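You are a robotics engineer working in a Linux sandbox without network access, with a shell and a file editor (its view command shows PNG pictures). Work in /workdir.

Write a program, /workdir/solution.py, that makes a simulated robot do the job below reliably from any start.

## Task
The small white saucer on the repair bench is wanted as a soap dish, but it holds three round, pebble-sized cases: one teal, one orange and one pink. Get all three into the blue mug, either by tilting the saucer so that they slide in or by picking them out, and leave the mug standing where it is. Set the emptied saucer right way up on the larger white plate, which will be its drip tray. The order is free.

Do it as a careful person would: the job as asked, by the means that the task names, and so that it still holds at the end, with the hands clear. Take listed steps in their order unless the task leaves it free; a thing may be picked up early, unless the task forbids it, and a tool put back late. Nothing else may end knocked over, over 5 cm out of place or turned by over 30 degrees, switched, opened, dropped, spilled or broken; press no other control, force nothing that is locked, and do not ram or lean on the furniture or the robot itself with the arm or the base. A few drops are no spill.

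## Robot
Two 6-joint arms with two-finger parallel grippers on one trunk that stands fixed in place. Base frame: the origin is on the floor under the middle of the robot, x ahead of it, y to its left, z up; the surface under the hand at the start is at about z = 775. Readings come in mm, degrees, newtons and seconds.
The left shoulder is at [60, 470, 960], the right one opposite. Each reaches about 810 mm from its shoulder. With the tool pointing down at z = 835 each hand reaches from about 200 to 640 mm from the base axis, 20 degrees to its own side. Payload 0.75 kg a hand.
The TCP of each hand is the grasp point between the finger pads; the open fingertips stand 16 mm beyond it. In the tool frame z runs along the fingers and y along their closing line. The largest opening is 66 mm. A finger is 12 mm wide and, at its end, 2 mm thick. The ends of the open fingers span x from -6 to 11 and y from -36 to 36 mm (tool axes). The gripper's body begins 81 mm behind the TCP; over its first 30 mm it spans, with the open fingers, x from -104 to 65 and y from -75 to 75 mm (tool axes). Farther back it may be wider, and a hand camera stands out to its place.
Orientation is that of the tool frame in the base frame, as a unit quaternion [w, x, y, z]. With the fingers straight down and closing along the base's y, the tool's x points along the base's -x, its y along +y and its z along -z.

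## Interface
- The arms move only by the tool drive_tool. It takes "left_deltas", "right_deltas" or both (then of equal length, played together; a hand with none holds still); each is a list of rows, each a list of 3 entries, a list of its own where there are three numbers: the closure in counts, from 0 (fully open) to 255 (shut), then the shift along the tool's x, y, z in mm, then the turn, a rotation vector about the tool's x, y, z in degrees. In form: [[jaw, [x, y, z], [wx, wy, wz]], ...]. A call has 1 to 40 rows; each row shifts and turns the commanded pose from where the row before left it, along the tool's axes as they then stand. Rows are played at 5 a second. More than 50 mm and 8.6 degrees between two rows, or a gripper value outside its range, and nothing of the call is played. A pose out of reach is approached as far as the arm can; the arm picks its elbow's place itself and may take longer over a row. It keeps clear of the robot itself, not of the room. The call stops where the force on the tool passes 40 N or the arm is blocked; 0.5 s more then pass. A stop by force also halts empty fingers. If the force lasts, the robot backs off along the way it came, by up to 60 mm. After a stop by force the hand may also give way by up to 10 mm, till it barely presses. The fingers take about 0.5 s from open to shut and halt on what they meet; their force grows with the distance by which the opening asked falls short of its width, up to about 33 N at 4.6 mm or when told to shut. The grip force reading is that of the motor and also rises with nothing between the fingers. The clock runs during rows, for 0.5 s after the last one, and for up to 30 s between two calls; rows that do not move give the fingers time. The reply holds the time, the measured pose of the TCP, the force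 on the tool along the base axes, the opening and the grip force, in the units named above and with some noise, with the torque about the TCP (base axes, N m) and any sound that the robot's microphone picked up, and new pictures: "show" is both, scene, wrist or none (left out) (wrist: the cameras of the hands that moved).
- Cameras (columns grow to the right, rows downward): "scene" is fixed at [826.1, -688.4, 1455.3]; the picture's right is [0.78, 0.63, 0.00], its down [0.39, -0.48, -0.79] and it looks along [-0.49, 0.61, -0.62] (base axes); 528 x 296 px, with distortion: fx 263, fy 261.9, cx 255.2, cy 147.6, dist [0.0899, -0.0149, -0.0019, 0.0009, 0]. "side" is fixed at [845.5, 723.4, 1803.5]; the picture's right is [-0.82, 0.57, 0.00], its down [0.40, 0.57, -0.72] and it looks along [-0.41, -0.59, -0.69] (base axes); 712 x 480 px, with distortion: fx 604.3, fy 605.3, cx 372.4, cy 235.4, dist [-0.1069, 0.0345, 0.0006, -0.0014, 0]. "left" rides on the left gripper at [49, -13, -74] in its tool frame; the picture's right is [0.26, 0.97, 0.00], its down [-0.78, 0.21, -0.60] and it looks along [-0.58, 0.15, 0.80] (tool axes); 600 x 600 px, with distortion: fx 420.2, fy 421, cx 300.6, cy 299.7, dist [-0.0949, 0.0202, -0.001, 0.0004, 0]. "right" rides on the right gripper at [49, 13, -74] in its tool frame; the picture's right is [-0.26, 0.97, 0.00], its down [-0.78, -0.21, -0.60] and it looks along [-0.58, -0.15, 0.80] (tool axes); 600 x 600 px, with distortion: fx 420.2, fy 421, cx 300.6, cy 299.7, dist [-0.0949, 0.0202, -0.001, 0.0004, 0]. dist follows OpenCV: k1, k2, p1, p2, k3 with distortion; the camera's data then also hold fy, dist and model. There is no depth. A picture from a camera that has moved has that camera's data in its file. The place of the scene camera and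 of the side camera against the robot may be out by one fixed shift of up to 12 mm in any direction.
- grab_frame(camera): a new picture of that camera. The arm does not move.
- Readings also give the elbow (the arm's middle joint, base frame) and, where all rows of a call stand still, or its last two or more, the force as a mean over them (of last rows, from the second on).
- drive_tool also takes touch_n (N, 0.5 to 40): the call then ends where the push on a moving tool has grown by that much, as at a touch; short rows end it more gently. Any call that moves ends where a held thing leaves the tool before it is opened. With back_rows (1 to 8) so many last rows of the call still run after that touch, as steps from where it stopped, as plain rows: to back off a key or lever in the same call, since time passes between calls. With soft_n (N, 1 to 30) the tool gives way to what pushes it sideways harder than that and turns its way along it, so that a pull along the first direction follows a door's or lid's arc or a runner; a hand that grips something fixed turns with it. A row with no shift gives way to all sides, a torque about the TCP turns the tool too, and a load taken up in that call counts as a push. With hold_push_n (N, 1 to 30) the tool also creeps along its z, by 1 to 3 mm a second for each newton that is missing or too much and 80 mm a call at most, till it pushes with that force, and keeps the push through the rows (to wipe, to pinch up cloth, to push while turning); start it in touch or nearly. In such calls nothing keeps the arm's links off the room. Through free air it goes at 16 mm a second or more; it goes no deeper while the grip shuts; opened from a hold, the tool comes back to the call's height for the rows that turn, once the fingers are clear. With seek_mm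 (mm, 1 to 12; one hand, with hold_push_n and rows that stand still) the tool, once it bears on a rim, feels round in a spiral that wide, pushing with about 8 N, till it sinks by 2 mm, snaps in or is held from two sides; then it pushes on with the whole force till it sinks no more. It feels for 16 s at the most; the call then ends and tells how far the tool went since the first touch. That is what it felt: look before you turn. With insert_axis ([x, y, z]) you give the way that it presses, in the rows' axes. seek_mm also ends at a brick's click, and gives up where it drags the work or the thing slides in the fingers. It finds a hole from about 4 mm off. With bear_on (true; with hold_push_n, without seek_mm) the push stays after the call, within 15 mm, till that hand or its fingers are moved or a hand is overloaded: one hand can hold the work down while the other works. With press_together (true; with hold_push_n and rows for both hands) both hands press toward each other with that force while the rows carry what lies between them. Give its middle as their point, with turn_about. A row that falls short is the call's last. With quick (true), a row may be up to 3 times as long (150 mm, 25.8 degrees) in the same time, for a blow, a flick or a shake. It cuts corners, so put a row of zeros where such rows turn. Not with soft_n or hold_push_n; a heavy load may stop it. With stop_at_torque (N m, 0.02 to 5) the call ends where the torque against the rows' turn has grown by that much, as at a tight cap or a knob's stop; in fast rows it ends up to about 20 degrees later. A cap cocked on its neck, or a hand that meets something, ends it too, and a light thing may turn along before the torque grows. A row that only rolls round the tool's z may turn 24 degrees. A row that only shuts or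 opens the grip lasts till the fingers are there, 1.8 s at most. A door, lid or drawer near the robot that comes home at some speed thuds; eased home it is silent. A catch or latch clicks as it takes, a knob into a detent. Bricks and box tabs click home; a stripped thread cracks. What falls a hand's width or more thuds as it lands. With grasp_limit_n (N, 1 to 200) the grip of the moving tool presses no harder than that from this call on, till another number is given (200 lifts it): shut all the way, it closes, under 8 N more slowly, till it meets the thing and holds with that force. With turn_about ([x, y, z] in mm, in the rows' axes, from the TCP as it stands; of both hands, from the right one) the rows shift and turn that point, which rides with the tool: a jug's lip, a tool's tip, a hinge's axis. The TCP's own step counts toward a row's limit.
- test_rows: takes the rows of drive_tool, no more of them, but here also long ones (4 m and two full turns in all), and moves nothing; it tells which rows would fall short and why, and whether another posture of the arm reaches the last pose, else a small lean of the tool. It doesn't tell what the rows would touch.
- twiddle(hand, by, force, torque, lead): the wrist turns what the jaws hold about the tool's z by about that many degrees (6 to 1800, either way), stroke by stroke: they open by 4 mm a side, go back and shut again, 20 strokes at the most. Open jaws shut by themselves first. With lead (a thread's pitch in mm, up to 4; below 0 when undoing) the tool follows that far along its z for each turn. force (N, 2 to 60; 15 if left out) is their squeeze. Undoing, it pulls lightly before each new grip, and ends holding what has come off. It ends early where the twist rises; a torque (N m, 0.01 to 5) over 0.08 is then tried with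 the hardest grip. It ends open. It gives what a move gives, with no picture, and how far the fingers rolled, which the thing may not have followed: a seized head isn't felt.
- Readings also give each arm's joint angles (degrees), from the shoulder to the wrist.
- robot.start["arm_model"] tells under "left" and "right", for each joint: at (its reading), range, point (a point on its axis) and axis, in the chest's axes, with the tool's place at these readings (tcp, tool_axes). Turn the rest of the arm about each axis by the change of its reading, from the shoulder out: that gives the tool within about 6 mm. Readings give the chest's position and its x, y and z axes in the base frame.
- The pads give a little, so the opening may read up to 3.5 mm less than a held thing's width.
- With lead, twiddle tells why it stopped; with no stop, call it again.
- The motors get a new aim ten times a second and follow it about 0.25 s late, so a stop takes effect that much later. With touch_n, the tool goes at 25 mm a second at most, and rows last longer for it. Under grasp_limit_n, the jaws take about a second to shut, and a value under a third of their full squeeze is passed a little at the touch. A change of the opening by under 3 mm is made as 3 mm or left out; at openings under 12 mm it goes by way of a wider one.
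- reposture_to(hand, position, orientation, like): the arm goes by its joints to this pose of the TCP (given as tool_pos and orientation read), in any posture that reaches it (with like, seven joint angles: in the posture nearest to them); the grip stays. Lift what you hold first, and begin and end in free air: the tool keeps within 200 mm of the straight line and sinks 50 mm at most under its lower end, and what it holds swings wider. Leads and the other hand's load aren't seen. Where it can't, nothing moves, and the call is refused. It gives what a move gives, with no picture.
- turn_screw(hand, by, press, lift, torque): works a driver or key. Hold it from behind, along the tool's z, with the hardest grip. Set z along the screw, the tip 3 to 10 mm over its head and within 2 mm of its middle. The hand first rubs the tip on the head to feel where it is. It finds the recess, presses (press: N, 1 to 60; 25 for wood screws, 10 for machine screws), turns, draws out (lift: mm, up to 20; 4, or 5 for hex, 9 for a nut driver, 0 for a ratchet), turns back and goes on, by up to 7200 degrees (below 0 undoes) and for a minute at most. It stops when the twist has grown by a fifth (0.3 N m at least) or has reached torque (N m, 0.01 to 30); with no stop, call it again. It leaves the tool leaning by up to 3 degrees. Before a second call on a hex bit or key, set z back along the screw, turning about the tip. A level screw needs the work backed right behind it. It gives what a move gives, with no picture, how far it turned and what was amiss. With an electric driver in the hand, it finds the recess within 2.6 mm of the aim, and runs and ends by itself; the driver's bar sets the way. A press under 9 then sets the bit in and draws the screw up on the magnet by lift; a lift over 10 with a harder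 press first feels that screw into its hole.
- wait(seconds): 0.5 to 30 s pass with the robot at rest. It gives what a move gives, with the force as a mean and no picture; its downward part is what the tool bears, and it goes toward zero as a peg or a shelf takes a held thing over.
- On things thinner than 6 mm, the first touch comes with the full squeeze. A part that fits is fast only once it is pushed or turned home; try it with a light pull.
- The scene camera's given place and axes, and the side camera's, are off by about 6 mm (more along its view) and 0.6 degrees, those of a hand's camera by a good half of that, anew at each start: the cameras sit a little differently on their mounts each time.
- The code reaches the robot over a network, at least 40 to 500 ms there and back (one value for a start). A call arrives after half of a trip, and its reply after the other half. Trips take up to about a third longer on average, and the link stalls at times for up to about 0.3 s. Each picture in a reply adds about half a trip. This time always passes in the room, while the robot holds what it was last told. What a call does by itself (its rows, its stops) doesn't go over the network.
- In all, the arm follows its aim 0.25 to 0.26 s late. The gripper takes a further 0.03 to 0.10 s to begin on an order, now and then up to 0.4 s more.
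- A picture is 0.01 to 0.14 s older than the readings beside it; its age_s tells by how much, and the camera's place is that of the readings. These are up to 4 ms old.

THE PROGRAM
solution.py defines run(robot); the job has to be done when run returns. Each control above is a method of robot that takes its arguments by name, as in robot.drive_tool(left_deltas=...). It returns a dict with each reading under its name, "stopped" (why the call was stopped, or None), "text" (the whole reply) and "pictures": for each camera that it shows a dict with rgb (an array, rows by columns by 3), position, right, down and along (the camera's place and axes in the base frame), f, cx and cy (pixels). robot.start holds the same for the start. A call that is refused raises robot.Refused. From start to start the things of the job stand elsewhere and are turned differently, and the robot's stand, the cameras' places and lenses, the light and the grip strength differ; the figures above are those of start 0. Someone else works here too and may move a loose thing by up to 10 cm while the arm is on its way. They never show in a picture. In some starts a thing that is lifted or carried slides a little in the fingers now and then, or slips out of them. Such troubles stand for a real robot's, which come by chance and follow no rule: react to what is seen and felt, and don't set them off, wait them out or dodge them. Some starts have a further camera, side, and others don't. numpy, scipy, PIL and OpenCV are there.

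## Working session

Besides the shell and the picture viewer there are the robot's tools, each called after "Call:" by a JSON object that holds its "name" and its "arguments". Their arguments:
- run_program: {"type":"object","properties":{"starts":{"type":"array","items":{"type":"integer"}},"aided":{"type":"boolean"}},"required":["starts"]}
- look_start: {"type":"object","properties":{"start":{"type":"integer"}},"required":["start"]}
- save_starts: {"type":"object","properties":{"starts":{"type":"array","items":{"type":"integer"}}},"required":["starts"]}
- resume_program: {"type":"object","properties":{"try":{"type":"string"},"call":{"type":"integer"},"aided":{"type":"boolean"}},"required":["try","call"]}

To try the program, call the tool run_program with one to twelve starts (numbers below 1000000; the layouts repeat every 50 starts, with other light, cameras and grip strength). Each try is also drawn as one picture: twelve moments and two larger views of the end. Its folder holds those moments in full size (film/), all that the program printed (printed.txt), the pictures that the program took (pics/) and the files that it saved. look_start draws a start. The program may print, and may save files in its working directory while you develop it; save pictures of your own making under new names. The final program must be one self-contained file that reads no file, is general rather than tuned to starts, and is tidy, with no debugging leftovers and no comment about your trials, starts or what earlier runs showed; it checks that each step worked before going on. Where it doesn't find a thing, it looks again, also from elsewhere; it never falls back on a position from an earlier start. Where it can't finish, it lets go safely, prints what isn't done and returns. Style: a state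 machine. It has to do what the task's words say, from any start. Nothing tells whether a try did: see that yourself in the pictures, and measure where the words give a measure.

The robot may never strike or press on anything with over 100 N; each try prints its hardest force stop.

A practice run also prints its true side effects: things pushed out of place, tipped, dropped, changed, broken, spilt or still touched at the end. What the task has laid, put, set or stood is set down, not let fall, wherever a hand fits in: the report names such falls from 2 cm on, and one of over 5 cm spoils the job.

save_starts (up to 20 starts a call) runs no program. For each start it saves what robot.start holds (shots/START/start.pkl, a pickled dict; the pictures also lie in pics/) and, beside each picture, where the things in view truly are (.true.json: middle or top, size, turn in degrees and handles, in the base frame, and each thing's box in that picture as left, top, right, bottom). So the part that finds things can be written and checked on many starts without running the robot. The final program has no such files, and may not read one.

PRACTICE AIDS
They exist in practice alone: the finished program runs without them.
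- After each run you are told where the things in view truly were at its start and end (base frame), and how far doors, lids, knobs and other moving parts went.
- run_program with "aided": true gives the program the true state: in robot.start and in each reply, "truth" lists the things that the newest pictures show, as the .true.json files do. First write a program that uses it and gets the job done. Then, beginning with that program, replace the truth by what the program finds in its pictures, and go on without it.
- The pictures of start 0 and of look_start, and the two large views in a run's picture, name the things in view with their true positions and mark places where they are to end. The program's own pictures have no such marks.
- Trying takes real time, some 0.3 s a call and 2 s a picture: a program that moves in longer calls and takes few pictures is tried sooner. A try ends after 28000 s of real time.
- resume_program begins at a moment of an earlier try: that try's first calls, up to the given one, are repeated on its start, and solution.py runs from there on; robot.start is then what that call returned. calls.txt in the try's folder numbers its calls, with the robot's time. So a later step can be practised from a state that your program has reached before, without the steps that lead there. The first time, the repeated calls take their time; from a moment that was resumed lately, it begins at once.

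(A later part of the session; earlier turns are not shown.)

View /workdir/v/a.png

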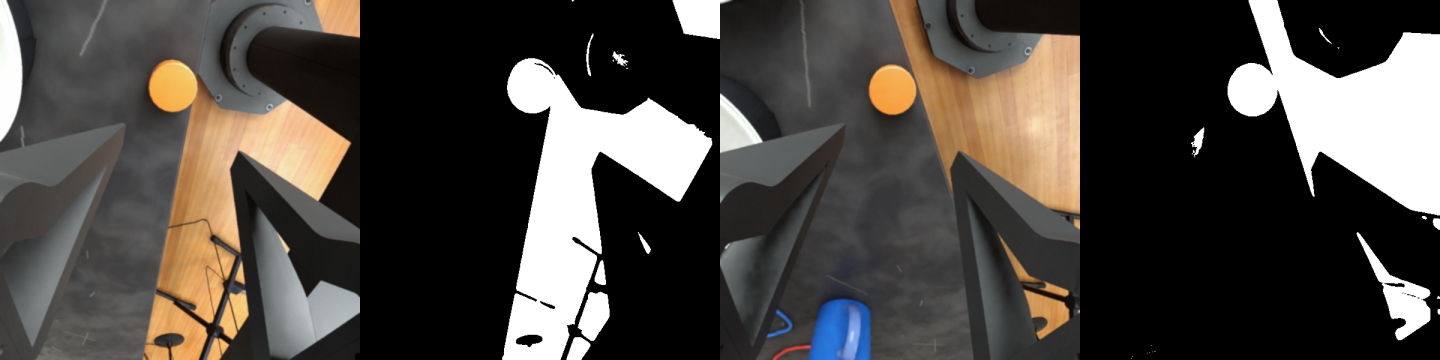

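```bash
cd /workdir && for s in 5 8 15; do echo == $s; grep -A6 -B3 "STATE put_aside" runs/014_start$s/printed.txt | cut -c1-170; done; sed -n '/STATE take_saucer/,/STATE set_saucer/p' runs/014_start{8,11,15}/printed.txt | cut -c1-150
```

```text
== 5
   [31] t=74.0 r n=5 p [552.5  -7.6 847.6] q [44 64 28 -1 64  1] F [-22 -22   0] w 33.8 32.9  
   [32] t=76.2 r n=8 p [531.5 -25.6 920.3] q [44 52 36 -1 70  1] F [19 15 -3] w 33.8 32.9  
STATE deposit in mug ['pink']
STATE put_aside in mug ['pink']
   [33] t=79.8 r n=14 p [370.7  -6.2 818.8] q [57 37 86 -4 34  3] F [2 3 7] w 33.8 32.5  
   [34] t=82.7 r n=14 p [371.8  -4.7 797.1] q [57 39 86 -4 31  4] F [2 2 0] w 33.8 32.3 stopped in row 11 (right hand): the force on the tool changed by as much as was as
   TEXT ["right joints allow a turn about the tool's z of: [170.0, -180.0]", "stopped in row 11 (right hand): the force on the tool changed by as much as was asked; the c
   [35] t=84.5 r n=5 p [370.8  -5.4 797. ] q [57 39 86 -4 31  4] F [-3 -4  0] w 47.9 0.0  
   [36] t=86.2 r n=5 p [368.1  -9.5 839.1] q [57 35 85 -3 39  3] F [-1 -1 -9] w 47.9 0.0  
STATE inspect in mug ['pink']
== 8
   [30] t=64.0 r n=5 p [503.1 -59.  848.2] q [43 53 47  0 71  0] F [-15 -14   0] w 33.9 31.6  
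   [31] t=66.3 r n=8 p [497.  -66.5 922.3] q [43 50 37  0 86  0] F [-1 -1 -8] w 33.9 31.8  
STATE deposit in mug ['pink']
STATE put_aside in mug ['pink']
   [32] t=69.7 r n=14 p [371.7  21.1 828.6] q [58 48 60  0 62  0] F [3 4 6] w 33.9 31.9  
   [33] t=72.2 r n=14 p [370.8  20.  804.8] q [58 50 61  0 60  0] F [ 2  3 -2] w 33.9 31.9 stopped in row 9 (right hand): the force on the tool changed by as much as was 
   TEXT ["right joints allow a turn about the tool's z of: [170.0, -170.0]", "stopped in row 9 (right hand): the force on the tool changed by as much as was asked; the co
   [34] t=74.1 r n=5 p [370.   18.7 804.4] q [58 50 61  0 60  0] F [ 3  6 -2] w 48.0 0.1  
   [35] t=75.8 r n=5 p [369.1  14.8 849.7] q [58 46 58 -1 68  0] F [-2 -2 -9] w 48.0 0.2  
STATE inspect in mug ['pink']
== 15
   [13] t=32.6 r n=5 p [531.6 -85.8 854. ] q [ 34  52  50  18  68 -60] F [-18 -11   2] w 34.0 33.0  
   [14] t=34.9 r n=8 p [528.5 -91.8 924. ] q [ 33  51  38  17  83 -56] F [-1  1 -8] w 34.0 32.8  
STATE deposit in mug []
STATE put_aside in mug []
   [15] t=38.6 r n=15 p [373.1 -19.8 834.2] q [ 49  40  75  21  56 -72] F [3 3 4] w 34.0 33.2  
   [16] t=41.8 r n=14 p [373.5 -18.7 803.7] q [ 49  44  76  22  53 -74] F [-4 -3 -1] w 34.0 33.5 stopped in row 12 (right hand): the force on the tool changed by as much 
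   TEXT ["right joints allow a turn about the tool's z of: [250.0, -100.0]", "stopped in row 12 (right hand): the force on the tool changed by as much as was asked; the c
   [17] t=43.6 r n=5 p [373.8 -19.3 803.2] q [ 49  44  76  22  53 -74] F [4 3 0] w 47.9 0.0  
   [18] t=45.3 r n=5 p [370.9 -22.8 846.5] q [ 49  40  74  20  60 -71] F [-1 -2 -7] w 47.9 0.0  
STATE inspect in mug []
--
   [29] t=75.9 r n=5 p [509.9 -59.9 850.2] q [ 52  43  74 -45  44  78] F [ -9 -10   3] w 34.0 33.0  
   [30] t=78.2 r n=8 p [499.5 -60.4 924.8] q [ 52  37  70 -38  54  68] F [15 18 -3] w 34.0 33.4  
STATE deposit in mug []
STATE put_aside in mug []
   [31] t=81.7 r n=14 p [ 362.5 -117.5  831.9] q [ 64  27 110 -62  42 115] F [1 3 6] w 34.0 32.8  
   [32] t=85.1 r n=14 p [ 362.5 -116.9  798.2] q [ 64  32 110 -68  40 122] F [ 0 -2 -1] w 34.0 33.4 stopped in row 14 (right hand): the force on the tool changed by as mu
   TEXT ["right joints allow a turn about the tool's z of: [50.0, -290.0]", "stopped in row 14 (right hand): the force on the tool changed by as much as was asked; the co
   [33] t=87.0 r n=5 p [ 362.4 -117.   798.2] q [ 64  32 110 -68  40 122] F [1 4 0] w 47.9 0.1  
   [34] t=88.6 r n=5 p [ 360.3 -121.7  845.5] q [ 64  24 110 -59  44 110] F [  2   2 -10] w 47.9 0.0  
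STATE inspect in mug []
--
   [71] t=171.3 r n=5 p [552.8 -55.7 852.8] q [41 55 43 -4 62 12] F [-8 -7  3] w 34.0 32.5  
   [72] t=173.6 r n=8 p [542.4 -66.6 922.2] q [41 51 37 -4 75 12] F [-1  0 -9] w 34.0 32.9  
STATE deposit in mug ['teal']
STATE put_aside in mug ['teal']
   [73] t=177.3 r n=15 p [368.7  -0.8 830.8] q [58 38 81 -5 42 16] F [3 3 6] w 33.8 32.7  
   [74] t=178.6 r n=14 p [367.7  -3.2 824.9] q [58 38 81 -6 42 16] F [-4 -7 -2] w 33.8 33.0 stopped in row 3 (right hand): the force on the tool changed by as much as was
   TEXT ["right joints allow a turn about the tool's z of: [160.0, -190.0]", "stopped in row 3 (right hand): the force on the tool changed by as much as was asked; the co
   [75] t=180.4 r n=5 p [366.5  -3.9 824.8] q [58 38 81 -5 42 16] F [-3 -3 -2] w 47.9 0.0  
   [76] t=182.1 r n=5 p [365.3  -6.7 868.2] q [58 34 78 -5 50 15] F [ 0  0 -9] w 47.9 0.1  
STATE inspect in mug ['teal']
STATE take_saucer in mug ['orange', 'pink', 'teal']
   [78] t=160.0 l n=18 p [ 304.5  404.3 1075.2] q [ 15 -20 107   0  93   0] F [12 -5  4] w 65.9 0.1  
   [79] t=164.1 r n=16 p [ 410.2 -461.1  872.5] q [-22   7 145  97  46 -54] F [ 2 -2  6] w 32.0 0.1  
   [80] t=168.5 l n=19 p [175.7  37.8 945.4] q [ 78   9 103  -8  50  22] F [-2 13 -1] w 65.9 0.0  
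   [81] t=169.6 r n=2 p [ 409.2 -460.6  870.9] q [-22   7 145  97  46 -54] F [ 0 -2  5] w 32.0 0.2  PIC
      plate [ 512.9 -330.9  800.9] tilt [2.6 0.6] m 1.00 s 0.52 sd [3.5 0.7 2.7 0.3 0.7] 0.0s
      -> [ 513.5 -334.   796.3] skew [-3.  -1.2] mount [ 47.8  13.3 -66.9]
   [82] t=170.8 l n=2 p [175.4  36.9 945.7] q [ 78   9 103  -8  50  21] F [-4 14 -1] w 65.9 0.0  PIC
      plate [ 489.9 -335.7  797.3] tilt [ 0.7 -0.3] m 1.00 s 1.00 sd [2.6 3.  1.5 0.3 0.3] 0.0s
      -> [ 489.1 -337.3  799.7] skew [ 0.4 -0.6] mount [ 49.7 -17.3 -71.8]
      plate [ 502.1 -332.5  796.5] tilt [-0.7  0. ] m 1.00 s 1.00 sd [0.7 0.7 2.  1.4 1.4] 0.0s
      plate [ 522.9 -359.5  796.8] tilt [ 0.6 -1. ] m 1.00 s 1.00 sd [1.2 3.  2.  0.9 0.8] 0.0s
   [85] t=175.0 r n=14 p [ 421.5 -223.8  901.4] q [ 15  14 130 103  47 -51] F [3 0 6] w 32.0 0.1  
   [86] t=176.1 r n=2 p [ 421.2 -223.8  901.2] q [ 15  14 130 103  47 -51] F [2 0 7] w 32.0 0.1  PIC
      saucer [489.7 -69.7 846.5] tilt [0.7 0.6] m 1.00 s 0.73 sd [1.5 1.4 1.  0.3 0.3] 0.0s
      -> [490.3 -70.3 845.6] skew [-3.4 -1.5] mount [ 47.8  13.3 -66.9]
   [87] t=178.1 r n=6 p [ 453.5 -175.4  871.5] q [ 20  26 119 108  47 -49] F [-10  -5   5] w 32.0 0.0  
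   [88] t=179.1 r n=2 p [ 453.7 -175.   871.8] q [ 20  26 119 108  47 -49] F [-9 -6  5] w 32.0 0.1  PIC
      saucer [488.3 -69.8 847.3] tilt [0.2 0.1] m 1.00 s 0.63 sd [1.1 0.8 0.7 0.2 0.3] 0.0s
      -> [488.4 -69.8 847. ] skew [-3.5 -1.4] mount [ 47.8  13.3 -66.9]
   [89] t=181.8 r n=9 p [ 466.2 -138.7  847. ] q [ 25  33 113 113  45 -50] F [-11  -7   6] w 32.0 0.0  
      left over [ 0.1 -0.  -1.1]
   [90] t=183.6 r n=5 p [ 467.  -138.2  847.1] q [ 25  33 113 113  45 -51] F [-8 -6  6] w 2.2 31.7  
   [91] t=185.6 r n=7 p [ 463.8 -140.1  894.3] q [ 25  25 112 102  41 -36] F [  0  -1 -12] w 1.9 32.1  
   [92] t=186.7 r n=2 p [ 464.2 -140.   895.7] q [ 25  25 112 102  41 -36] F [  3   0 -12] w 1.9 31.9  PIC
      held True [ 2.6 26.9 69.8] [ -1.7  53.7 -20. ] at [488.3 -69.8 886. ] tilt [-6.3  6.1]
STATE set_saucer in mug ['orange', 'pink', 'teal']
STATE take_saucer in mug ['orange', 'pink', 'teal']
   [60] t=120.5 l n=16 p [ 303.4  405.4 1080.2] q [ 14 -20 107   1  94   0] F [11 -4  5] w 65.8 0.0  
   [61] t=124.4 r n=15 p [ 344.6 -393.   864.2] q [-14   1 153  90  46 -56] F [ 3 -1  7] w 31.9 0.0  
   [62] t=129.1 l n=20 p [ 235.1  -28.2 1024.1] q [71 28 57 -2 84  8] F [-6 22 -9] w 65.8 0.0  
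   [63] t=130.2 r n=2 p [ 343.1 -392.9  862.8] q [-14   1 153  91  46 -56] F [1 0 6] w 31.9 0.1  PIC
      plate [ 394.9 -252.1  779. ] tilt [-3.   2.6] m 1.00 s 0.49 sd [3.1 1.4 3.1 0.4 0.7] 0.0s
      -> [ 398.2 -248.1  788.4] skew [ 3.4 -1.6] mount [ 43.8  11.7 -73.2]
   [64] t=131.5 l n=2 p [ 235.   -28.5 1024.4] q [71 28 57 -2 85  8] F [-5 18 -7] w 65.8 0.1  PIC
      plate [ 413.5 -247.2  799.4] tilt [-0.6 -0.3] m 1.00 s 1.00 sd [1.  1.2 1.5 0.3 0.3] 0.2s
      -> [ 412.6 -244.9  796.6] skew [1.5 0.4] mount [ 47.1 -14.8 -75.1]
      plate [ 404.8 -230.3  788.8] tilt [1.2 0.7] m 1.00 s 1.00 sd [0.9 0.7 2.  1.1 1.1] 0.0s
      plate [ 402.8 -253.8  788.8] tilt [-0.8  0.1] m 0.77 s 1.00 sd [1.6 2.7 2.  1.  0.8] 0.4s
   [67] t=136.6 r n=15 p [ 433.5 -173.4  895. ] q [ 22  20 122 103  44 -47] F [-5 -2  4] w 31.9 0.1  
   [68] t=137.7 r n=2 p [ 433.5 -173.3  894.9] q [ 22  20 122 103  44 -47] F [-5 -2  6] w 31.9 0.0  PIC
      saucer [469.  -24.2 827.4] tilt [-0.5  0.8] m 1.00 s 0.70 sd [1.5 1.8 1.4 0.3 0.4] 0.1s
      -> [469.9 -23.6 829.2] skew [ 3.  -2.3] mount [ 43.8  11.7 -73.2]
   [69] t=139.9 r n=6 p [ 437.8 -127.4  853.2] q [ 29  28 116 108  38 -48] F [-11  -8   6] w 31.9 0.0  
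   [70] t=141.0 r n=2 p [ 438.1 -127.2  853.4] q [ 29  28 115 108  38 -48] F [-10  -8   5] w 31.9 0.1  PIC
      saucer [469.2 -24.6 828.9] tilt [-0.3  0.3] m 1.00 s 0.60 sd [1.2 1.  0.7 0.2 0.3] 0.0s
      -> [469.4 -24.5 829.6] skew [ 2.9 -2.5] mount [ 43.8  11.7 -73.2]
   [71] t=143.6 r n=9 p [449.  -94.3 828.3] q [ 32  35 109 112  36 -49] F [-11 -10   7] w 31.9 0.1  
      left over [0.9 0.3 0.2]
   [72] t=145.5 r n=5 p [449.6 -93.1 829. ] q [ 32  35 108 112  36 -50] F [-7 -6  4] w 2.3 33.4  
   [73] t=147.6 r n=7 p [445.7 -95.7 874.9] q [ 32  27 108  97  33 -32] F [  3   1 -12] w 1.7 33.4  
   [74] t=148.6 r n=2 p [445.9 -95.6 875.4] q [ 32  27 108  97  33 -32] F [  4   2 -12] w 1.7 33.2  PIC
      held True [ 0.6 26.5 71.9] [ -0.5  53.6 -20.3] at [467.8 -23.3 862.7] tilt [-7.9  4.9]
STATE set_saucer in mug ['orange', 'pink', 'teal']
STATE take_saucer in mug ['orange', 'pink', 'teal']
   [119] t=267.8 l n=17 p [ 306.   401.6 1079. ] q [ 16 -19 106   0  93   0] F [13 -5  5] w 66.0 0.1  
   [120] t=271.6 r n=15 p [ 361.1 -404.2  871.4] q [-19   6 152  97  54 -65] F [ 2 -2  7] w 32.0 0.2  
   [121] t=276.5 l n=21 p [ 251.9  -45.  1032.4] q [70 36 43 -2 92  7] F [-10  29 -13] w 66.0 0.0  
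   [122] t=277.6 r n=2 p [ 359.8 -403.3  870.6] q [-19   6 153  97  54 -65] F [ 1 -2  6] w 32.0 0.1  PIC
      plate [ 472.5 -303.4  794.3] tilt [-1.8  1. ] m 1.00 s 0.70 sd [1.  0.5 0.8 0.2 0.3] 0.0s
      -> [ 473.7 -301.2  799.1] skew [0.6 0.9] mount [ 50.5  16.1 -77.9]
   [123] t=278.9 l n=2 p [ 251.9  -45.2 1032.7] q [70 36 43 -2 92  7] F [ -8  24 -10] w 66.0 0.0  PIC
      plate [ 471.2 -289.1  799.2] tilt [-0.7 -0. ] m 1.00 s 1.00 sd [1.2 1.4 1.6 0.3 0.3] 0.0s
      -> [ 471.  -286.9  796.7] skew [-5.  1.] mount [ 45.2 -15.1 -74. ]
      plate [ 462.9 -298.2  796. ] tilt [-0.1  0.7] m 0.75 s 1.00 sd [0.9 2.4 1.9 0.7 0.6] 0.5s
      plate [ 463.  -275.8  799.6] tilt [ 1.2 -0.3] m 1.00 s 1.00 sd [0.9 1.7 2.  1.  0.9] 0.1s
   [126] t=283.8 r n=14 p [ 465.6 -222.   898.4] q [ 15  19 122 104  45 -48] F [2 1 6] w 32.0 0.0  
   [127] t=284.9 r n=2 p [ 465.3 -221.9  898.1] q [ 15  19 123 104  45 -48] F [1 1 6] w 32.0 0.2  PIC
      saucer [541.  -80.7 845.3] tilt [ 0.2 -0.3] m 1.00 s 0.74 sd [1.2 1.2 0.9 0.3 0.3] 0.1s
      -> [540.8 -80.9 844.4] skew [0.4 1.1] mount [ 50.5  16.1 -77.9]
   [128] t=287.0 r n=6 p [ 493.1 -179.4  870.1] q [ 20  28 114 109  42 -50] F [-12  -6   5] w 32.0 0.0  
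   [129] t=288.1 r n=2 p [ 493.3 -179.3  870.2] q [ 20  28 114 109  42 -50] F [-10  -5   5] w 32.0 0.0  PIC
      saucer [539.6 -79.8 844. ] tilt [0.1 0.2] m 1.00 s 0.66 sd [1.  0.8 0.7 0.2 0.3] 0.0s
      -> [539.7 -79.9 844.1] skew [0.3 0.9] mount [ 50.5  16.1 -77.9]
   [130] t=290.8 r n=9 p [ 513.3 -146.2  843.6] q [ 23  36 106 112  40 -50] F [-12  -7   6] w 32.0 0.1  
      left over [-2.   0.  -0.4]
   [131] t=292.6 r n=5 p [ 514.7 -145.3  844.6] q [ 23  36 105 112  40 -50] F [-10  -5   6] w 2.2 33.1  
   [132] t=294.7 r n=7 p [ 511.1 -147.3  892.8] q [ 23  28 105 100  37 -36] F [ 12   5 -11] w 2.0 33.1  
   [133] t=295.8 r n=2 p [ 511.  -147.4  892.9] q [ 23  28 105 100  37 -36] F [ 10   5 -11] w 2.0 32.6  PIC
      held True [ 4.1 26.8 67.5] [ -0.3  53.8 -19.8] at [537.5 -80.2 884. ] tilt [-7.2  5. ]
STATE set_saucer in mug ['orange', 'pink', 'teal']
```

```bash
cd /workdir && ls && wc -l src/*.py && cat src/a_vision.py
```

```text
__pycache__
build.sh
calib.py
exp
fing.py
kin.py
lag.py
lag0.py
off.py
pics
plan0.py
rect.py
replay.py
runs
shots
skews.py
solution.py
src
src_bak1
start0
t_coarse.py
t_hover.py
t_mount.py
t_survey.py
tiles.py
tl.py
v
  317 src/a_vision.py
  276 src/b_arm.py
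  250 src/c_scene.py
  385 src/d_job.py
   91 src/z_dev.py
 1319 total
"""Empty a saucer's three cases into a mug, then set the saucer on a plate.

Lengths are in mm and angles in degrees, in the robot's base frame unless said otherwise.
"""
import copy
import functools
import itertools
from dataclasses import dataclass, field, replace

import cv2
import numpy as np
from scipy.ndimage import map_coordinates, maximum_filter
from scipy.spatial.transform import Rotation

UP = np.array([0.0, 0.0, 1.0])
BENCH_Z = 775.0
WORK_X, WORK_Y = (230.0, 760.0), (-560.0, 560.0)


# ---------------------------------------------------------------- geometry

def turn(vector):
    return Rotation.from_rotvec(vector, degrees=True).as_matrix()


def turn_vector(matrix):
    return Rotation.from_matrix(matrix).as_rotvec(degrees=True)


def unit(vector):
    return vector / np.maximum(np.linalg.norm(vector, axis=-1, keepdims=True), 1e-9)


def swing(start, end):
    """The shortest turn from one direction to another, as a rotation vector."""
    cross = np.cross(start, end)
    return unit(cross) * np.degrees(np.arctan2(np.linalg.norm(cross), start @ end))


def heading(azimuth):
    return np.array([np.cos(np.radians(azimuth)), np.sin(np.radians(azimuth)), 0.0])


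def bearing(vector):
    return float(np.degrees(np.arctan2(vector[1], vector[0])))


def apart(a, b):
    """Distance in plan."""
    return float(np.hypot(a[0] - b[0], a[1] - b[1]))


def at_height(point, z):
    return np.array([point[0], point[1], z], float)


def revolve(profile, count=48):
    angles = np.arange(count) * 2 * np.pi / count
    return np.array([(r * np.cos(a), r * np.sin(a), z) for r, z in profile for a in angles])


# ---------------------------------------------------------------- the things

@dataclass(frozen=True)
class Shape:
    """A round thing. Its origin is the middle of its top; tone weighs R, G and B to make it stand out."""
    radius: float
    height: float
    profile: tuple
    tone: tuple = None


SAUCER = Shape(74.5, 20.0, ((73.3, 0.0), (74.6, -1.2), (73.8, -3.0)))
WELL = Shape(31.0, 0.0, ((31.0, 0.0),))     # the ring in the saucer's middle, 13 mm under its rim
PLATE = Shape(99.3, 20.0, ((98.0, 0.0), (99.3, -1.2), (98.5, -3.0)))
MUG = Shape(39.0, 95.0, ((37.0, -0.3),))
CASE_PROFILE = ((17.0, 0.0), (18.0, -1.0), (18.0, -19.0), (17.0, -20.0))
CASES = {"teal": Shape(18.0, 20.0, CASE_PROFILE, (-1.0, 1.0, 0.0)),
         "orange": Shape(18.0, 20.0, CASE_PROFILE, (0.0, 1.0, -1.0)),
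         "pink": Shape(18.0, 20.0, CASE_PROFILE, (0.5, -1.0, 0.5))}
CASE_HUES = {"teal": (158, 200), "orange": (12, 46), "pink": (300, 352)}
BLUE_HUES = (200, 242)


@dataclass
class Fit:
    """Where a shape lies in a picture, and how well its outline was matched."""
    top: np.ndarray
    axis: np.ndarray
    matched: float = 0.0
    seen: float = 0.0
    covariance: np.ndarray = None


# ---------------------------------------------------------------- pictures

class View:
    """A picture with its camera model. hidden marks the pixels that the hand's own fingers cover."""

    def __init__(self, picture):
        rgb = cv2.GaussianBlur(np.asarray(picture["rgb"], np.float32), (0, 0), 0.8)
        brightest, darkest = rgb.max(axis=2), rgb.min(axis=2)
        greys = rgb[(brightest - darkest < 0.22 * brightest) & (darkest > 40) & (brightest < 250)]
        cast = np.median(greys / greys.mean(axis=1, keepdims=True), axis=0) if len(greys) > 200 else 1.0
        self.rgb = np.where(darkest[..., None] > 248, rgb, rgb / cast).astype(np.float32)
        self.white = self.rgb.min(axis=2)
        self.hsv = cv2.cvtColor(self.rgb / 255, cv2.COLOR_RGB2HSV)
        self.hidden = np.zeros(self.white.shape, np.uint8)
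        self.position = np.array(picture["position"], float)
        self.axes = Rotation.from_matrix(np.array([picture[k] for k in ("right", "down", "along")]).T).as_matrix()
        self.focal = np.array([picture["f"], picture.get("fy", picture["f"])])
        self.middle = np.array([picture["cx"], picture["cy"]])
        self.distortion = np.array(picture.get("dist", np.zeros(5)), float)

    def project(self, points):
        """Pixels of points; those far outside the field of view land far outside the picture."""
        local = (np.asarray(points) - self.position) @ self.axes
        flat = local[..., :2] / np.maximum(local[..., 2:], 1e-3)
        x, y = flat[..., 0], flat[..., 1]
        k1, k2, p1, p2, k3 = self.distortion
        r2 = np.minimum(x * x + y * y, 1.8)
        bent = flat * (1 + r2 * (k1 + r2 * (k2 + r2 * k3)))[..., None]
        x, y = np.clip(x, -1.4, 1.4), np.clip(y, -1.4, 1.4)
        bent += np.stack([2 * p1 * x * y + p2 * (r2 + 2 * x * x), p1 * (r2 + 2 * y * y) + 2 * p2 * x * y], axis=-1)
        return np.clip(bent * self.focal + self.middle, -1e4, 1e4)

    def ray(self, pixel):
        matrix = np.array([[self.focal[0], 0, self.middle[0]], [0, self.focal[1], self.middle[1]], [0, 0, 1]])
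        flat = cv2.undistortPoints(np.array([[pixel]], float), matrix, self.distortion)[0, 0]
        return self.axes @ np.append(flat, 1.0)

    def on_plane(self, pixel, z):
        ray = self.ray(pixel)
        return self.position + ray * (z - self.position[2]) / min(ray[2], -1e-3)

    @staticmethod
    def sample(image, pixels, outside=np.nan):
        return map_coordinates(np.asarray(image, np.float32), [pixels[..., 1], pixels[..., 0]], order=1, cval=outside)

    def shows(self, pixels):
        return self.sample(self.hidden, pixels, outside=1.0) == 0

    def coloured(self, hues, saturation=0.2):
        hue, strength, value = np.moveaxis(self.hsv, 2, 0)
        return (hue > hues[0]) & (hue < hues[1]) & (strength > saturation) & (strength * value > 0.05)

    def relief(self, shape):
        """The picture as one channel in which the shape is brighter than its surroundings."""
        return self.white if shape.tone is None else self.rgb @ np.array(shape.tone, np.float32)

    def edge_strength(self, points, normals, blur):
        """From 0 to 1, how sharply the colour changes along the given normals at the points' pixels."""
        down, right = np.gradient(cv2.GaussianBlur(np.sqrt(self.rgb), (0, 0), blur), axis=(0, 1))
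        pixels = np.clip(self.project(points).round().astype(int), 0, np.array(self.white.shape[::-1]) - 1)
        rows, columns = pixels[..., 1], pixels[..., 0]
        change = np.linalg.norm(right[rows, columns] * normals[:, :1] + down[rows, columns] * normals[:, 1:], axis=-1)
        return change / (change + 0.12)

    def silhouette(self, points):
        """The corners of the convex outline of points, in order."""
        local = (points - self.position) @ self.axes
        ahead = local[:, 2] > 3
        if ahead.sum() < 3:
            return np.empty((0, 3))
        flat = (local[ahead, :2] / local[ahead, 2:]).astype(np.float32)
        return points[ahead][cv2.convexHull(flat, returnPoints=False)[:, 0]]

    def cover(self, points):
        """The pixels that a convex body covers."""
        mask = np.zeros(self.white.shape, np.uint8)
        corners = self.silhouette(points)
        if len(corners) > 2:
            edge = np.linspace(corners, np.roll(corners, -1, axis=0), 8, endpoint=False, axis=1).reshape(-1, 3)
            cv2.fillPoly(mask, [self.project(edge).round().astype(np.int32)], 1)
        return mask


def grown(mask, pixels):
    return cv2.dilate(mask.astype(np.uint8), np.ones((2 * pixels + 1, 2 * pixels + 1), np.uint8))


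def body_points(shape, top, axis=UP):
    return top + revolve(shape.profile) @ turn(swing(UP, axis)).T


def outline(view, points, count=110):
    """Evenly spread points of a convex body's outline, with the outline's outward normals in the picture."""
    corners = view.silhouette(points)
    if len(corners) < 3:
        return np.empty((0, 3)), np.empty((0, 2))
    corners = np.vstack([corners, corners[:1]])
    run = np.r_[0, np.cumsum(np.linalg.norm(np.diff(unit(corners - view.position), axis=0), axis=1))]
    marks = np.linspace(0, run[-1], count, endpoint=False)
    edge = np.stack([np.interp(marks, run, corners[:, k]) for k in range(3)], axis=1)
    pixels = view.project(edge)
    along = unit(np.roll(pixels, -1, axis=0) - np.roll(pixels, 1, axis=0))
    return edge, np.c_[along[:, 1], -along[:, 0]]


def find_edges(view, image, pixels, normals, reach, least):
    """Along each normal, the sharpest fall of the image within reach: its offset, and whether there is one."""
    steps = np.arange(-reach - 1.5, reach + 1.6, 0.5)
    places = pixels[:, None] + steps[None, :, None] * normals[:, None]
    values = np.where(view.shows(places), view.sample(image, places), np.nan)
    fall = np.nan_to_num(values[:, :-4] - values[:, 4:])
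    best = 1 + np.argmax(np.sqrt(np.maximum(fall[:, 1:-1], 0)) * (1 - 0.4 * (steps[3:-3] / reach) ** 2), axis=1)
    before, peak, after = (fall[np.arange(len(fall)), best + k] for k in (-1, 0, 1))
    between = np.clip((before - after) / np.minimum(before - 2 * peak + after, -1e-6) / 2, -1, 1)
    return steps[best + 2] + 0.5 * between, peak > least


def align(place, count, offsets, normals, prior, weight, tolerance):
    """Robust least squares for the change of `count` parameters that moves place(change) onto the edges found.

    prior(change) gives further residuals in standard deviations. Returns the change and its covariance.
    """
    change, nudge = np.zeros(count), 0.02
    origin = place(change)

    def residuals(x):
        return np.r_[np.sum((place(x) - origin) * normals, axis=1) - offsets, prior(x)]

    for scale in np.geomspace(4 * tolerance, tolerance, 5):
        errors = residuals(change)
        slopes = np.stack([(residuals(change + nudge * e) - errors) / nudge for e in np.eye(count)], axis=1)
        weights = np.ones(len(errors))
        weights[:len(offsets)] = weight / (1 + (errors[:len(offsets)] / scale) ** 2) ** 2
        covariance = np.linalg.inv(slopes.T @ (slopes * weights[:, None]))
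        change -= covariance @ slopes.T @ (weights * errors)
    return change, covariance


def fit_shape(view, shape, top, axis=UP, slack=15.0, rise=8.0, lean=3.0, image=None, skip=None, least=10.0):
    """Match a shape's outline to the picture's edges, from a guess that is good to slack mm in the picture's plane,
    rise mm along the axis and lean degrees. Edges that border on the mask skip are left out.

    Blur moves all edges outward or inward alike, so that bloom is fitted too."""
    image = view.relief(shape) if image is None else image
    guess, frame = np.array(top, float), turn(swing(UP, axis))
    top, tilt = guess.copy(), np.zeros(2)
    widest = float(np.clip(slack * view.focal[0] / np.linalg.norm(guess - view.position), 4, 60))
    for reach in [*np.geomspace(widest, 3, 5), 3.0]:
        tilted = turn(frame[:, :2] @ tilt) @ frame[:, 2]
        edge, normals = outline(view, body_points(shape, top, tilted))
        if len(edge) == 0:
            return Fit(top, tilted)
        pixels = view.project(edge)
        offsets, found = find_edges(view, image, pixels, normals, reach, least)
        seen = view.shows(pixels)
        if skip is not None:
            clear = view.sample(skip, pixels + (offsets * found + 3)[:, None] * normals, outside=0.0) == 0
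            seen, found = seen & clear, found & clear
        if found.sum() < 10:
            return Fit(top, tilted, 0.0, float(seen.mean()))
        arms = edge[found] - top

        def place(x):
            return view.project(top + x[:3] + arms @ turn(frame[:, :2] @ x[3:5]).T) + x[5] * normals[found]

        def prior(x):
            return np.r_[(top + x[:3] - guess) @ frame / [3 * slack, 3 * slack, rise],
                         (tilt + x[3:5]) / lean, x[5] / 0.6]

        tolerance = max(reach / 3, 1.2)
        change, covariance = align(place, 6, offsets[found], normals[found], prior, 0.6 / tolerance ** 2, tolerance)
        top, tilt = top + change[:3], tilt + change[3:5]
    close = found & seen & (np.abs(offsets - change[5]) < 1.5)
    return Fit(top, turn(frame[:, :2] @ tilt) @ frame[:, 2], float(close.sum() / max(seen.sum(), 1)),
               float(seen.mean()), covariance[:5, :5])


def slid(view, shape, known):
    """A known rim's top and axis after its outline has been slid and scaled to where the picture shows it best."""
    edge, normals = outline(view, body_points(shape, known.top, known.axis), 60)
    if len(edge) == 0:
        return known.top, known.axis
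    centre, image = view.project(known.top), cv2.GaussianBlur(np.sqrt(view.white), (0, 0), 2.0)
    usable = (grown(view.hidden, 3) == 0) & (cv2.blur(np.ones_like(image), (3, 3), borderType=cv2.BORDER_CONSTANT) > 0.99)
    slope = np.stack(np.gradient(image)[::-1], axis=-1) * usable[..., None]
    slope /= np.linalg.norm(slope, axis=-1, keepdims=True) + 0.25
    span = np.linspace(-0.2, 0.2, 43) * view.focal[0]
    trials = np.array(list(itertools.product(span, span, np.linspace(0.88, 1.12, 9))))
    pixels = centre + (view.project(edge) - centre) * trials[:, None, 2:] + trials[:, None, :2]
    pixels = np.clip(pixels.round().astype(int), 0, np.array(image.shape[::-1]) - 1)
    best = trials[np.argmin(np.sum(slope[pixels[..., 1], pixels[..., 0]] * normals, axis=(1, 2)))]
    sight = known.top - view.position
    correction = turn(swing(unit(sight), unit(view.ray(centre + best[:2]))))
    return view.position + correction @ sight / best[2], correction @ known.axis


def ring_candidates(view, shape, z, near=None, within=None, count=4):
    """Likely middles of a bright, level ring of the shape's size at height z, best first."""
    step = 3.0
    xs, ys = np.arange(WORK_X[0] - 110, WORK_X[1] + 110, step), np.arange(WORK_Y[0] - 110, WORK_Y[1] + 110, step)
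    grid = np.stack([*np.meshgrid(xs, ys), np.full((len(ys), len(xs)), z)], axis=-1)
    pixels = view.project(grid)
    plan = cv2.GaussianBlur(np.sqrt(view.sample(view.white, pixels, outside=0.0)), (0, 0), 0.8)
    slope = np.stack(np.gradient(plan)[::-1]) * (1 - grown(~view.shows(pixels), 2))
    slope /= np.hypot(*slope) + 0.3
    half = int(1.3 * shape.radius / step) + 3
    dx, dy = np.meshgrid(np.arange(-half, half + 1) * step, np.arange(-half, half + 1) * step)
    distance = np.maximum(np.hypot(dx, dy), 1e-6)
    score = np.zeros(plan.shape)
    for scale in (0.92, 0.96, 1.0, 1.04, 1.08):
        ring = np.exp(-0.5 * ((distance - scale * shape.profile[0][0]) / 2.5) ** 2)
        ring /= ring.sum() * distance
        score = np.maximum(score, -cv2.filter2D(slope[0], -1, ring * dx) - cv2.filter2D(slope[1], -1, ring * dy))
    allowed = (np.abs(grid[..., 0] - np.mean(WORK_X)) < np.ptp(WORK_X) / 2) & (np.abs(grid[..., 1]) < WORK_Y[1])
    if near is not None:
        allowed &= np.hypot(grid[..., 0] - near[0], grid[..., 1] - near[1]) < within
    if shape is MUG:
        collar = ((distance > 33) & (distance < 55)).astype(float)
        blue = view.sample(view.coloured(BLUE_HUES, 0.4), pixels, outside=0.0)
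        score *= np.clip(cv2.filter2D(blue, -1, collar / collar.sum()) / 0.08, 0, 1)
    score *= allowed
    peaks = np.argwhere((score == maximum_filter(score, 11)) & (score > 0.07))
    return [grid[i, j] for i, j in sorted(peaks, key=lambda p: -score[p[0], p[1]])[:count]]
```

```bash
cd /workdir && cat src/b_arm.py
```

```text
# ---------------------------------------------------------------- the arms

DOWN = np.diag([-1.0, 1.0, -1.0])
UPPER_ARM, FOREARM, HAND = 305.9, 300.0, 200.0
REACH = 584.0                        # shoulder to wrist; beyond it the joints' friction reads like a collision
TRAVEL_Z = 940.0                     # clears the mug with a load in the fingers and a sagging arm
WIDEST = 66.0
SKEW = 3.2                           # how far the true hand commonly leans from its reading, about each level axis
TIPS = np.array([2.9, 0.0, 16.0])    # midway between the fingertips, in the tool frame
FINGER_EDGES = (((7.7, 2.6, 16.0), (12.7, 12.8, -8.3), 0.08, 1.0, 20),
                ((7.6, 0.0, 16.0), (-1.9, 0.0, 16.0), 0.1, 0.9, 10),
                ((-1.9, 0.0, 16.0), (-10.4, 2.3, -8.3), 0.05, 1.6, 25))


class Setback(Exception):
    """A step did not work."""


@dataclass(frozen=True)
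class Pose:
    position: np.ndarray
    axes: np.ndarray

    def place(self, points):
        return self.position + np.asarray(points) @ self.axes.T

    def local(self, points):
        return (np.asarray(points) - self.position) @ self.axes

    def moved(self, shift):
        return Pose(self.position + shift, self.axes)

    def backed(self, distance):
        return self.moved(-distance * self.axes[:, 2])


def pointing(azimuth, tilt=0.0, roll=0.0):
    """Tool axes with the fingers leant from straight down toward the azimuth, then rolled about their length."""
    return turn([0, 0, azimuth]) @ turn([0, -tilt, 0]) @ DOWN @ turn([0, 0, roll])


def finger_points(opening, side, lengths=(0, 4, 8, 12, 18, 25, 35, 45, 57, 70, 97)):
    points = []
    for length in lengths:
        wide, thick = min(length, 68), min(length, 60)
        for x in np.linspace(-3 - 0.38 * wide, 8 + 0.3 * wide + 6 * (length > 50), 4):
            points += [(x, side * (opening / 2 + y), TIPS[2] - length) for y in (0.08 * thick, 2 + 0.47 * thick)]
    return np.array(points)


def box_points(*spans):
    return np.array(list(itertools.product(*(np.linspace(a, b, 2 + int((b - a) / 30)) for a, b in spans))))


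def gripper_points(opening):
    return np.vstack([finger_points(opening, -1), finger_points(opening, 1),
                      box_points((-25, 25), (-75, 75), (-111, -81)), box_points((25, 65), (-27, 27), (-98, -74)),
                      box_points((-104, -55), (-25, 25), (-140, -92)), box_points((-30, 30), (-35, 35), (-220, -111))])


class Arm:
    """One arm with its hand camera.

    aim is the commanded pose and pose the one read from the motors. The true hand leans against the reading by a
    skew that changes with the posture; it is learnt from the look of level rims.
    """

    def __init__(self, robot, side, crew):
        self.robot, self.side, self.crew = robot, side, crew
        self.shoulder = np.add(robot.start["chest position"], robot.start["arm_model"][side]["point"][1])
        self.read(robot.start)
        self.aim, self.opening = self.pose, WIDEST
        self.skew, self.skew_covariance, self.looked_from = np.zeros(2), np.eye(2) * SKEW ** 2, self.posture(self.pose)
        view = View(robot.start["pictures"][side])
        self.mount = Pose(self.pose.local(view.position), self.pose.axes.T @ view.axes)
        self.given_mount, self.finger_views = self.mount, []
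        self.calibrate(view)

    def read(self, reply):
        w, x, y, z = reply[f"{self.side}_orientation"]
        self.pose = Pose(np.array(reply[f"{self.side}_tool_pos"]), Rotation.from_quat([x, y, z, w]).as_matrix())
        self.width = reply[f"{self.side}_width"]

    # -- kinematics

    def posture(self, pose):
        """A pose as the wrist's azimuth and distance in plan, the tool's height, and its lean and twist."""
        wrist = pose.backed(HAND).position - self.shoulder
        local = turn([0, 0, -bearing(wrist)]) @ pose.axes
        lean = swing(-UP, local[:, 2])
        twist = turn_vector(DOWN @ turn(-lean) @ local)[2]
        return np.array([bearing(wrist), np.hypot(*wrist[:2]), pose.position[2], lean[0], lean[1], twist])

    def from_posture(self, posture):
        """The pose of a posture, drawn in toward the shoulder where it is out of reach."""
        azimuth, distance, z, lean_x, lean_y, twist = posture
        axes = turn([0, 0, azimuth]) @ turn([lean_x, lean_y, 0]) @ DOWN @ turn([0, 0, twist])
        distance = min(distance, np.sqrt((REACH + 6) ** 2 - (z - HAND * axes[2, 2] - self.shoulder[2]) ** 2))
        return Pose(at_height(self.shoulder + distance * heading(azimuth) + HAND * axes[:, 2], z), axes)

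    def reaches(self, *poses):
        """Whether the poses are well within the joints' ranges, with the wrist bent clear of its singular line."""
        for pose in poses:
            wrist = pose.backed(HAND).position - self.shoulder
            span = np.linalg.norm(wrist)
            if not 170 < span < REACH:
                return False
            droop = np.arccos((span ** 2 + FOREARM ** 2 - UPPER_ARM ** 2) / (2 * span * FOREARM))
            local = pointing(bearing(wrist), 90 + np.degrees(np.arcsin(wrist[2] / span) - droop)).T @ pose.axes
            bend = np.degrees(np.arccos(np.clip(local[2, 2], -1, 1)))
            rolls = bearing(local[:, 2]), bearing(local[2] * [-1, 1, 1]), self.posture(pose)[5]
            if not (22 < bend < 118 and max(map(abs, rolls)) < 160):
                return False
        return True

    def skew_turn(self, pose):
        return turn(turn([0, 0, self.posture(pose)[0]])[:, :2] @ self.skew)

    def true(self, pose=None):
        """The hand as it truly stands at a pose that is read, or at the present one."""
        pose = pose or self.pose
        return Pose(pose.position, self.skew_turn(pose) @ pose.axes)

    def unskewed(self, axes):
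        """The axes to command near the present pose so that the hand truly has the given ones."""
        return self.skew_turn(self.pose).T @ axes

    def bringing(self, point, target, axes):
        """The pose with these axes that brings a point of the tool to the target."""
        return Pose(target - self.true(Pose(target, axes)).axes @ point, axes)

    # -- motion

    def drive(self, path, rest=1, **options):
        """Lead the commanded pose along a path. Returns the last reply; its "stopped" tells if it was cut short."""
        jaw = round(255 * (1 - self.opening / WIDEST))
        path = list(path) + [path[-1] if path else self.aim] * rest
        for first in range(0, len(path), 40):
            poses = [self.aim, *path[first:first + 40]]
            rows = [[jaw, a.local(b.position).tolist(), turn_vector(a.axes.T @ b.axes).tolist()]
                    for a, b in zip(poses, poses[1:])]
            reply = self.robot.drive_tool(**{f"{self.side}_deltas": rows}, **options)
            self.read(reply)
            self.aim = poses[-1]
            if reply["stopped"] or "out of reach" in reply["text"]:
                for arm in self.crew:
                    arm.read(reply)
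                    arm.aim = arm.pose
                return dict(reply, stopped=reply["stopped"] or "out of reach")
        return reply

    def follow(self, path):
        stopped = self.drive(path)["stopped"]
        if stopped:
            raise Setback(f"the {self.side} arm was stopped ({stopped})")

    def line(self, shift, step):
        count = int(np.linalg.norm(shift) / step) + 1
        return [self.aim.moved(shift * k / count) for k in range(1, count + 1)]

    def sweep(self, postures, step):
        """The path from the commanded pose through some postures."""
        path, start = [self.aim], self.posture(self.aim)
        for end in postures:
            for count in itertools.count(1):
                leg = [self.from_posture(p) for p in np.linspace(start, end, count + 1)[1:]]
                if all(np.linalg.norm(b.position - a.position) < step
                       and np.linalg.norm(turn_vector(a.axes.T @ b.axes)) < 8 for a, b in zip(path[-1:] + leg, leg)):
                    break
            path, start = path + leg, end
        return path[1:]

    def travel(self, goal, step=35.0, height=TRAVEL_Z):
        """Go up, across above everything on the bench, and down to the goal."""
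        start, end = self.posture(self.aim), self.posture(goal)
        above = [np.r_[p[:2], max(p[2], height), p[3:]] for p in (start, end)]
        self.follow(self.sweep([*above, end], step))

    def glide(self, goal, step=15.0):
        self.follow(self.sweep([self.posture(goal)], step))

    def shift(self, shift, step=10.0):
        self.follow(self.line(np.asarray(shift, float), step))

    def arrive(self, position, step=6.0):
        """Go the last stretch by the readings.

        Joint friction makes the tool drop when it is corrected upward or inward, so only other errors are corrected.
        """
        self.shift(position - self.pose.position, step)
        outward = heading(self.posture(self.pose)[0])
        for _ in range(2):
            error = position - self.pose.position
            error -= max(error[2], 0) * UP + min(error @ outward, 0) * outward
            if np.linalg.norm(error) > 1.5:
                self.shift(error, step)
        if np.linalg.norm(position - self.pose.position) > 12.0:
            raise Setback(f"the {self.side} hand was held up")

    def grip(self, opening, **options):
        self.opening = opening
        self.drive([], rest=5, **options)

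    def lower_to_touch(self, most):
        self.drive(self.line(-most * UP, 3.0), touch_n=5.0)

    def park(self):
        pose = self.from_posture([-np.sign(self.shoulder[1]) * 15, 250, 1080, 0, 0, 0])
        if np.linalg.norm(self.aim.position - pose.position) > 25:
            self.travel(pose)

    # -- sight

    def viewpoint(self, point, nearest=220):
        """A pose from which the camera sees the point as closely and as steeply as the arm allows."""
        for distance, tilt in itertools.product(range(nearest, 760, 40), (-20, -10, 0, 10, 20)):
            sight = self.mount.axes @ unit(np.array([0.0, max(-0.15, np.tan(np.radians(tilt - 5.0))), 1.0]))
            axes = pointing(bearing(point - self.shoulder), tilt)
            pose = Pose(point - axes @ (self.mount.position + distance * sight), axes)
            if pose.position[2] >= TRAVEL_Z and self.reaches(pose):
                return pose
        raise Setback(f"the {self.side} hand has no view of the place")

    def look(self):
        view = View(self.drive([], rest=2, show="wrist")["pictures"][self.side])
        if len(self.finger_views) < 3 and self.opening > 40:
            self.calibrate(view)
        posture = self.posture(self.pose)
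        kept = np.exp(-0.005 - np.linalg.norm((posture - self.looked_from) / [400, 2000, 2000, 200, 200, 200]))
        self.skew, self.looked_from = kept * self.skew, posture
        self.skew_covariance = kept ** 2 * self.skew_covariance + (1 - kept ** 2) * np.eye(2) * SKEW ** 2
        self.place_camera(view)
        for side in (-1, 1):
            for lengths in ((0, 25), (25, 45), (45, 70)):
                view.hidden |= grown(view.cover(self.true().place(finger_points(self.width, side, lengths))), 3)
        return view

    def place_camera(self, view):
        hand = self.true()
        view.position, view.axes = hand.place(self.mount.position), hand.axes @ self.mount.axes

    def calibrate(self, view):
        """Find the camera's place on the hand: the one that lays the fingers' edges on edges of its pictures."""
        view = copy.copy(view)
        view.position, view.axes = self.given_mount.position, self.given_mount.axes
        points, along = [], []
        for side, (start, end, first, last, count) in itertools.product((-1, 1), FINGER_EDGES):
            start, end = (np.add([start, end], [0, self.width / 2, 0]) * [1, side, 1])
            points += [start + t * (end - start) for t in np.linspace(first, last, count)]
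            along += [unit(end - start)] * count
        points = np.array(points)
        across = unit(view.project(points + along) - view.project(points))[:, ::-1] * [1, -1]
        self.finger_views.append((view, points, across))
        best = np.zeros(3)
        for blur, spans, steps in ((1.4, (8, 8, 16), (0.67, 0.67, 1.6)), (0.6, (0.7, 0.7, 1.6), (0.14, 0.14, 0.32))):
            shifts = best + np.array(list(itertools.product(
                *(np.arange(-span, span + 0.01, step) for span, step in zip(spans, steps))))) @ view.axes.T
            best = shifts[np.argmax(sum(seen.edge_strength(edge - shifts[:, None], normals, blur).mean(axis=1)
                                        for seen, edge, normals in self.finger_views))]
        self.mount = self.given_mount.moved(best)

    def level(self, view, rim):
        """Learn the skew from the fit of a rim that is known to be level, and correct the view by it."""
        basis = turn([0, 0, self.posture(self.pose)[0]])[:2, :2]
        error = swing(rim.axis, UP)[:2]
        inverse = np.linalg.inv(basis @ self.skew_covariance @ basis.T + rim.covariance[3:, 3:] + np.eye(2) * 0.3 ** 2)
        if error @ inverse @ error > 20:
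            return rim
        gain, before = self.skew_covariance @ basis.T @ inverse, self.true()
        self.skew = self.skew + gain @ error
        self.skew_covariance = self.skew_covariance - gain @ basis @ self.skew_covariance
        self.place_camera(view)
        after = self.true()
        return replace(rim, top=after.place(before.local(rim.top)), axis=after.axes @ before.axes.T @ rim.axis)
```

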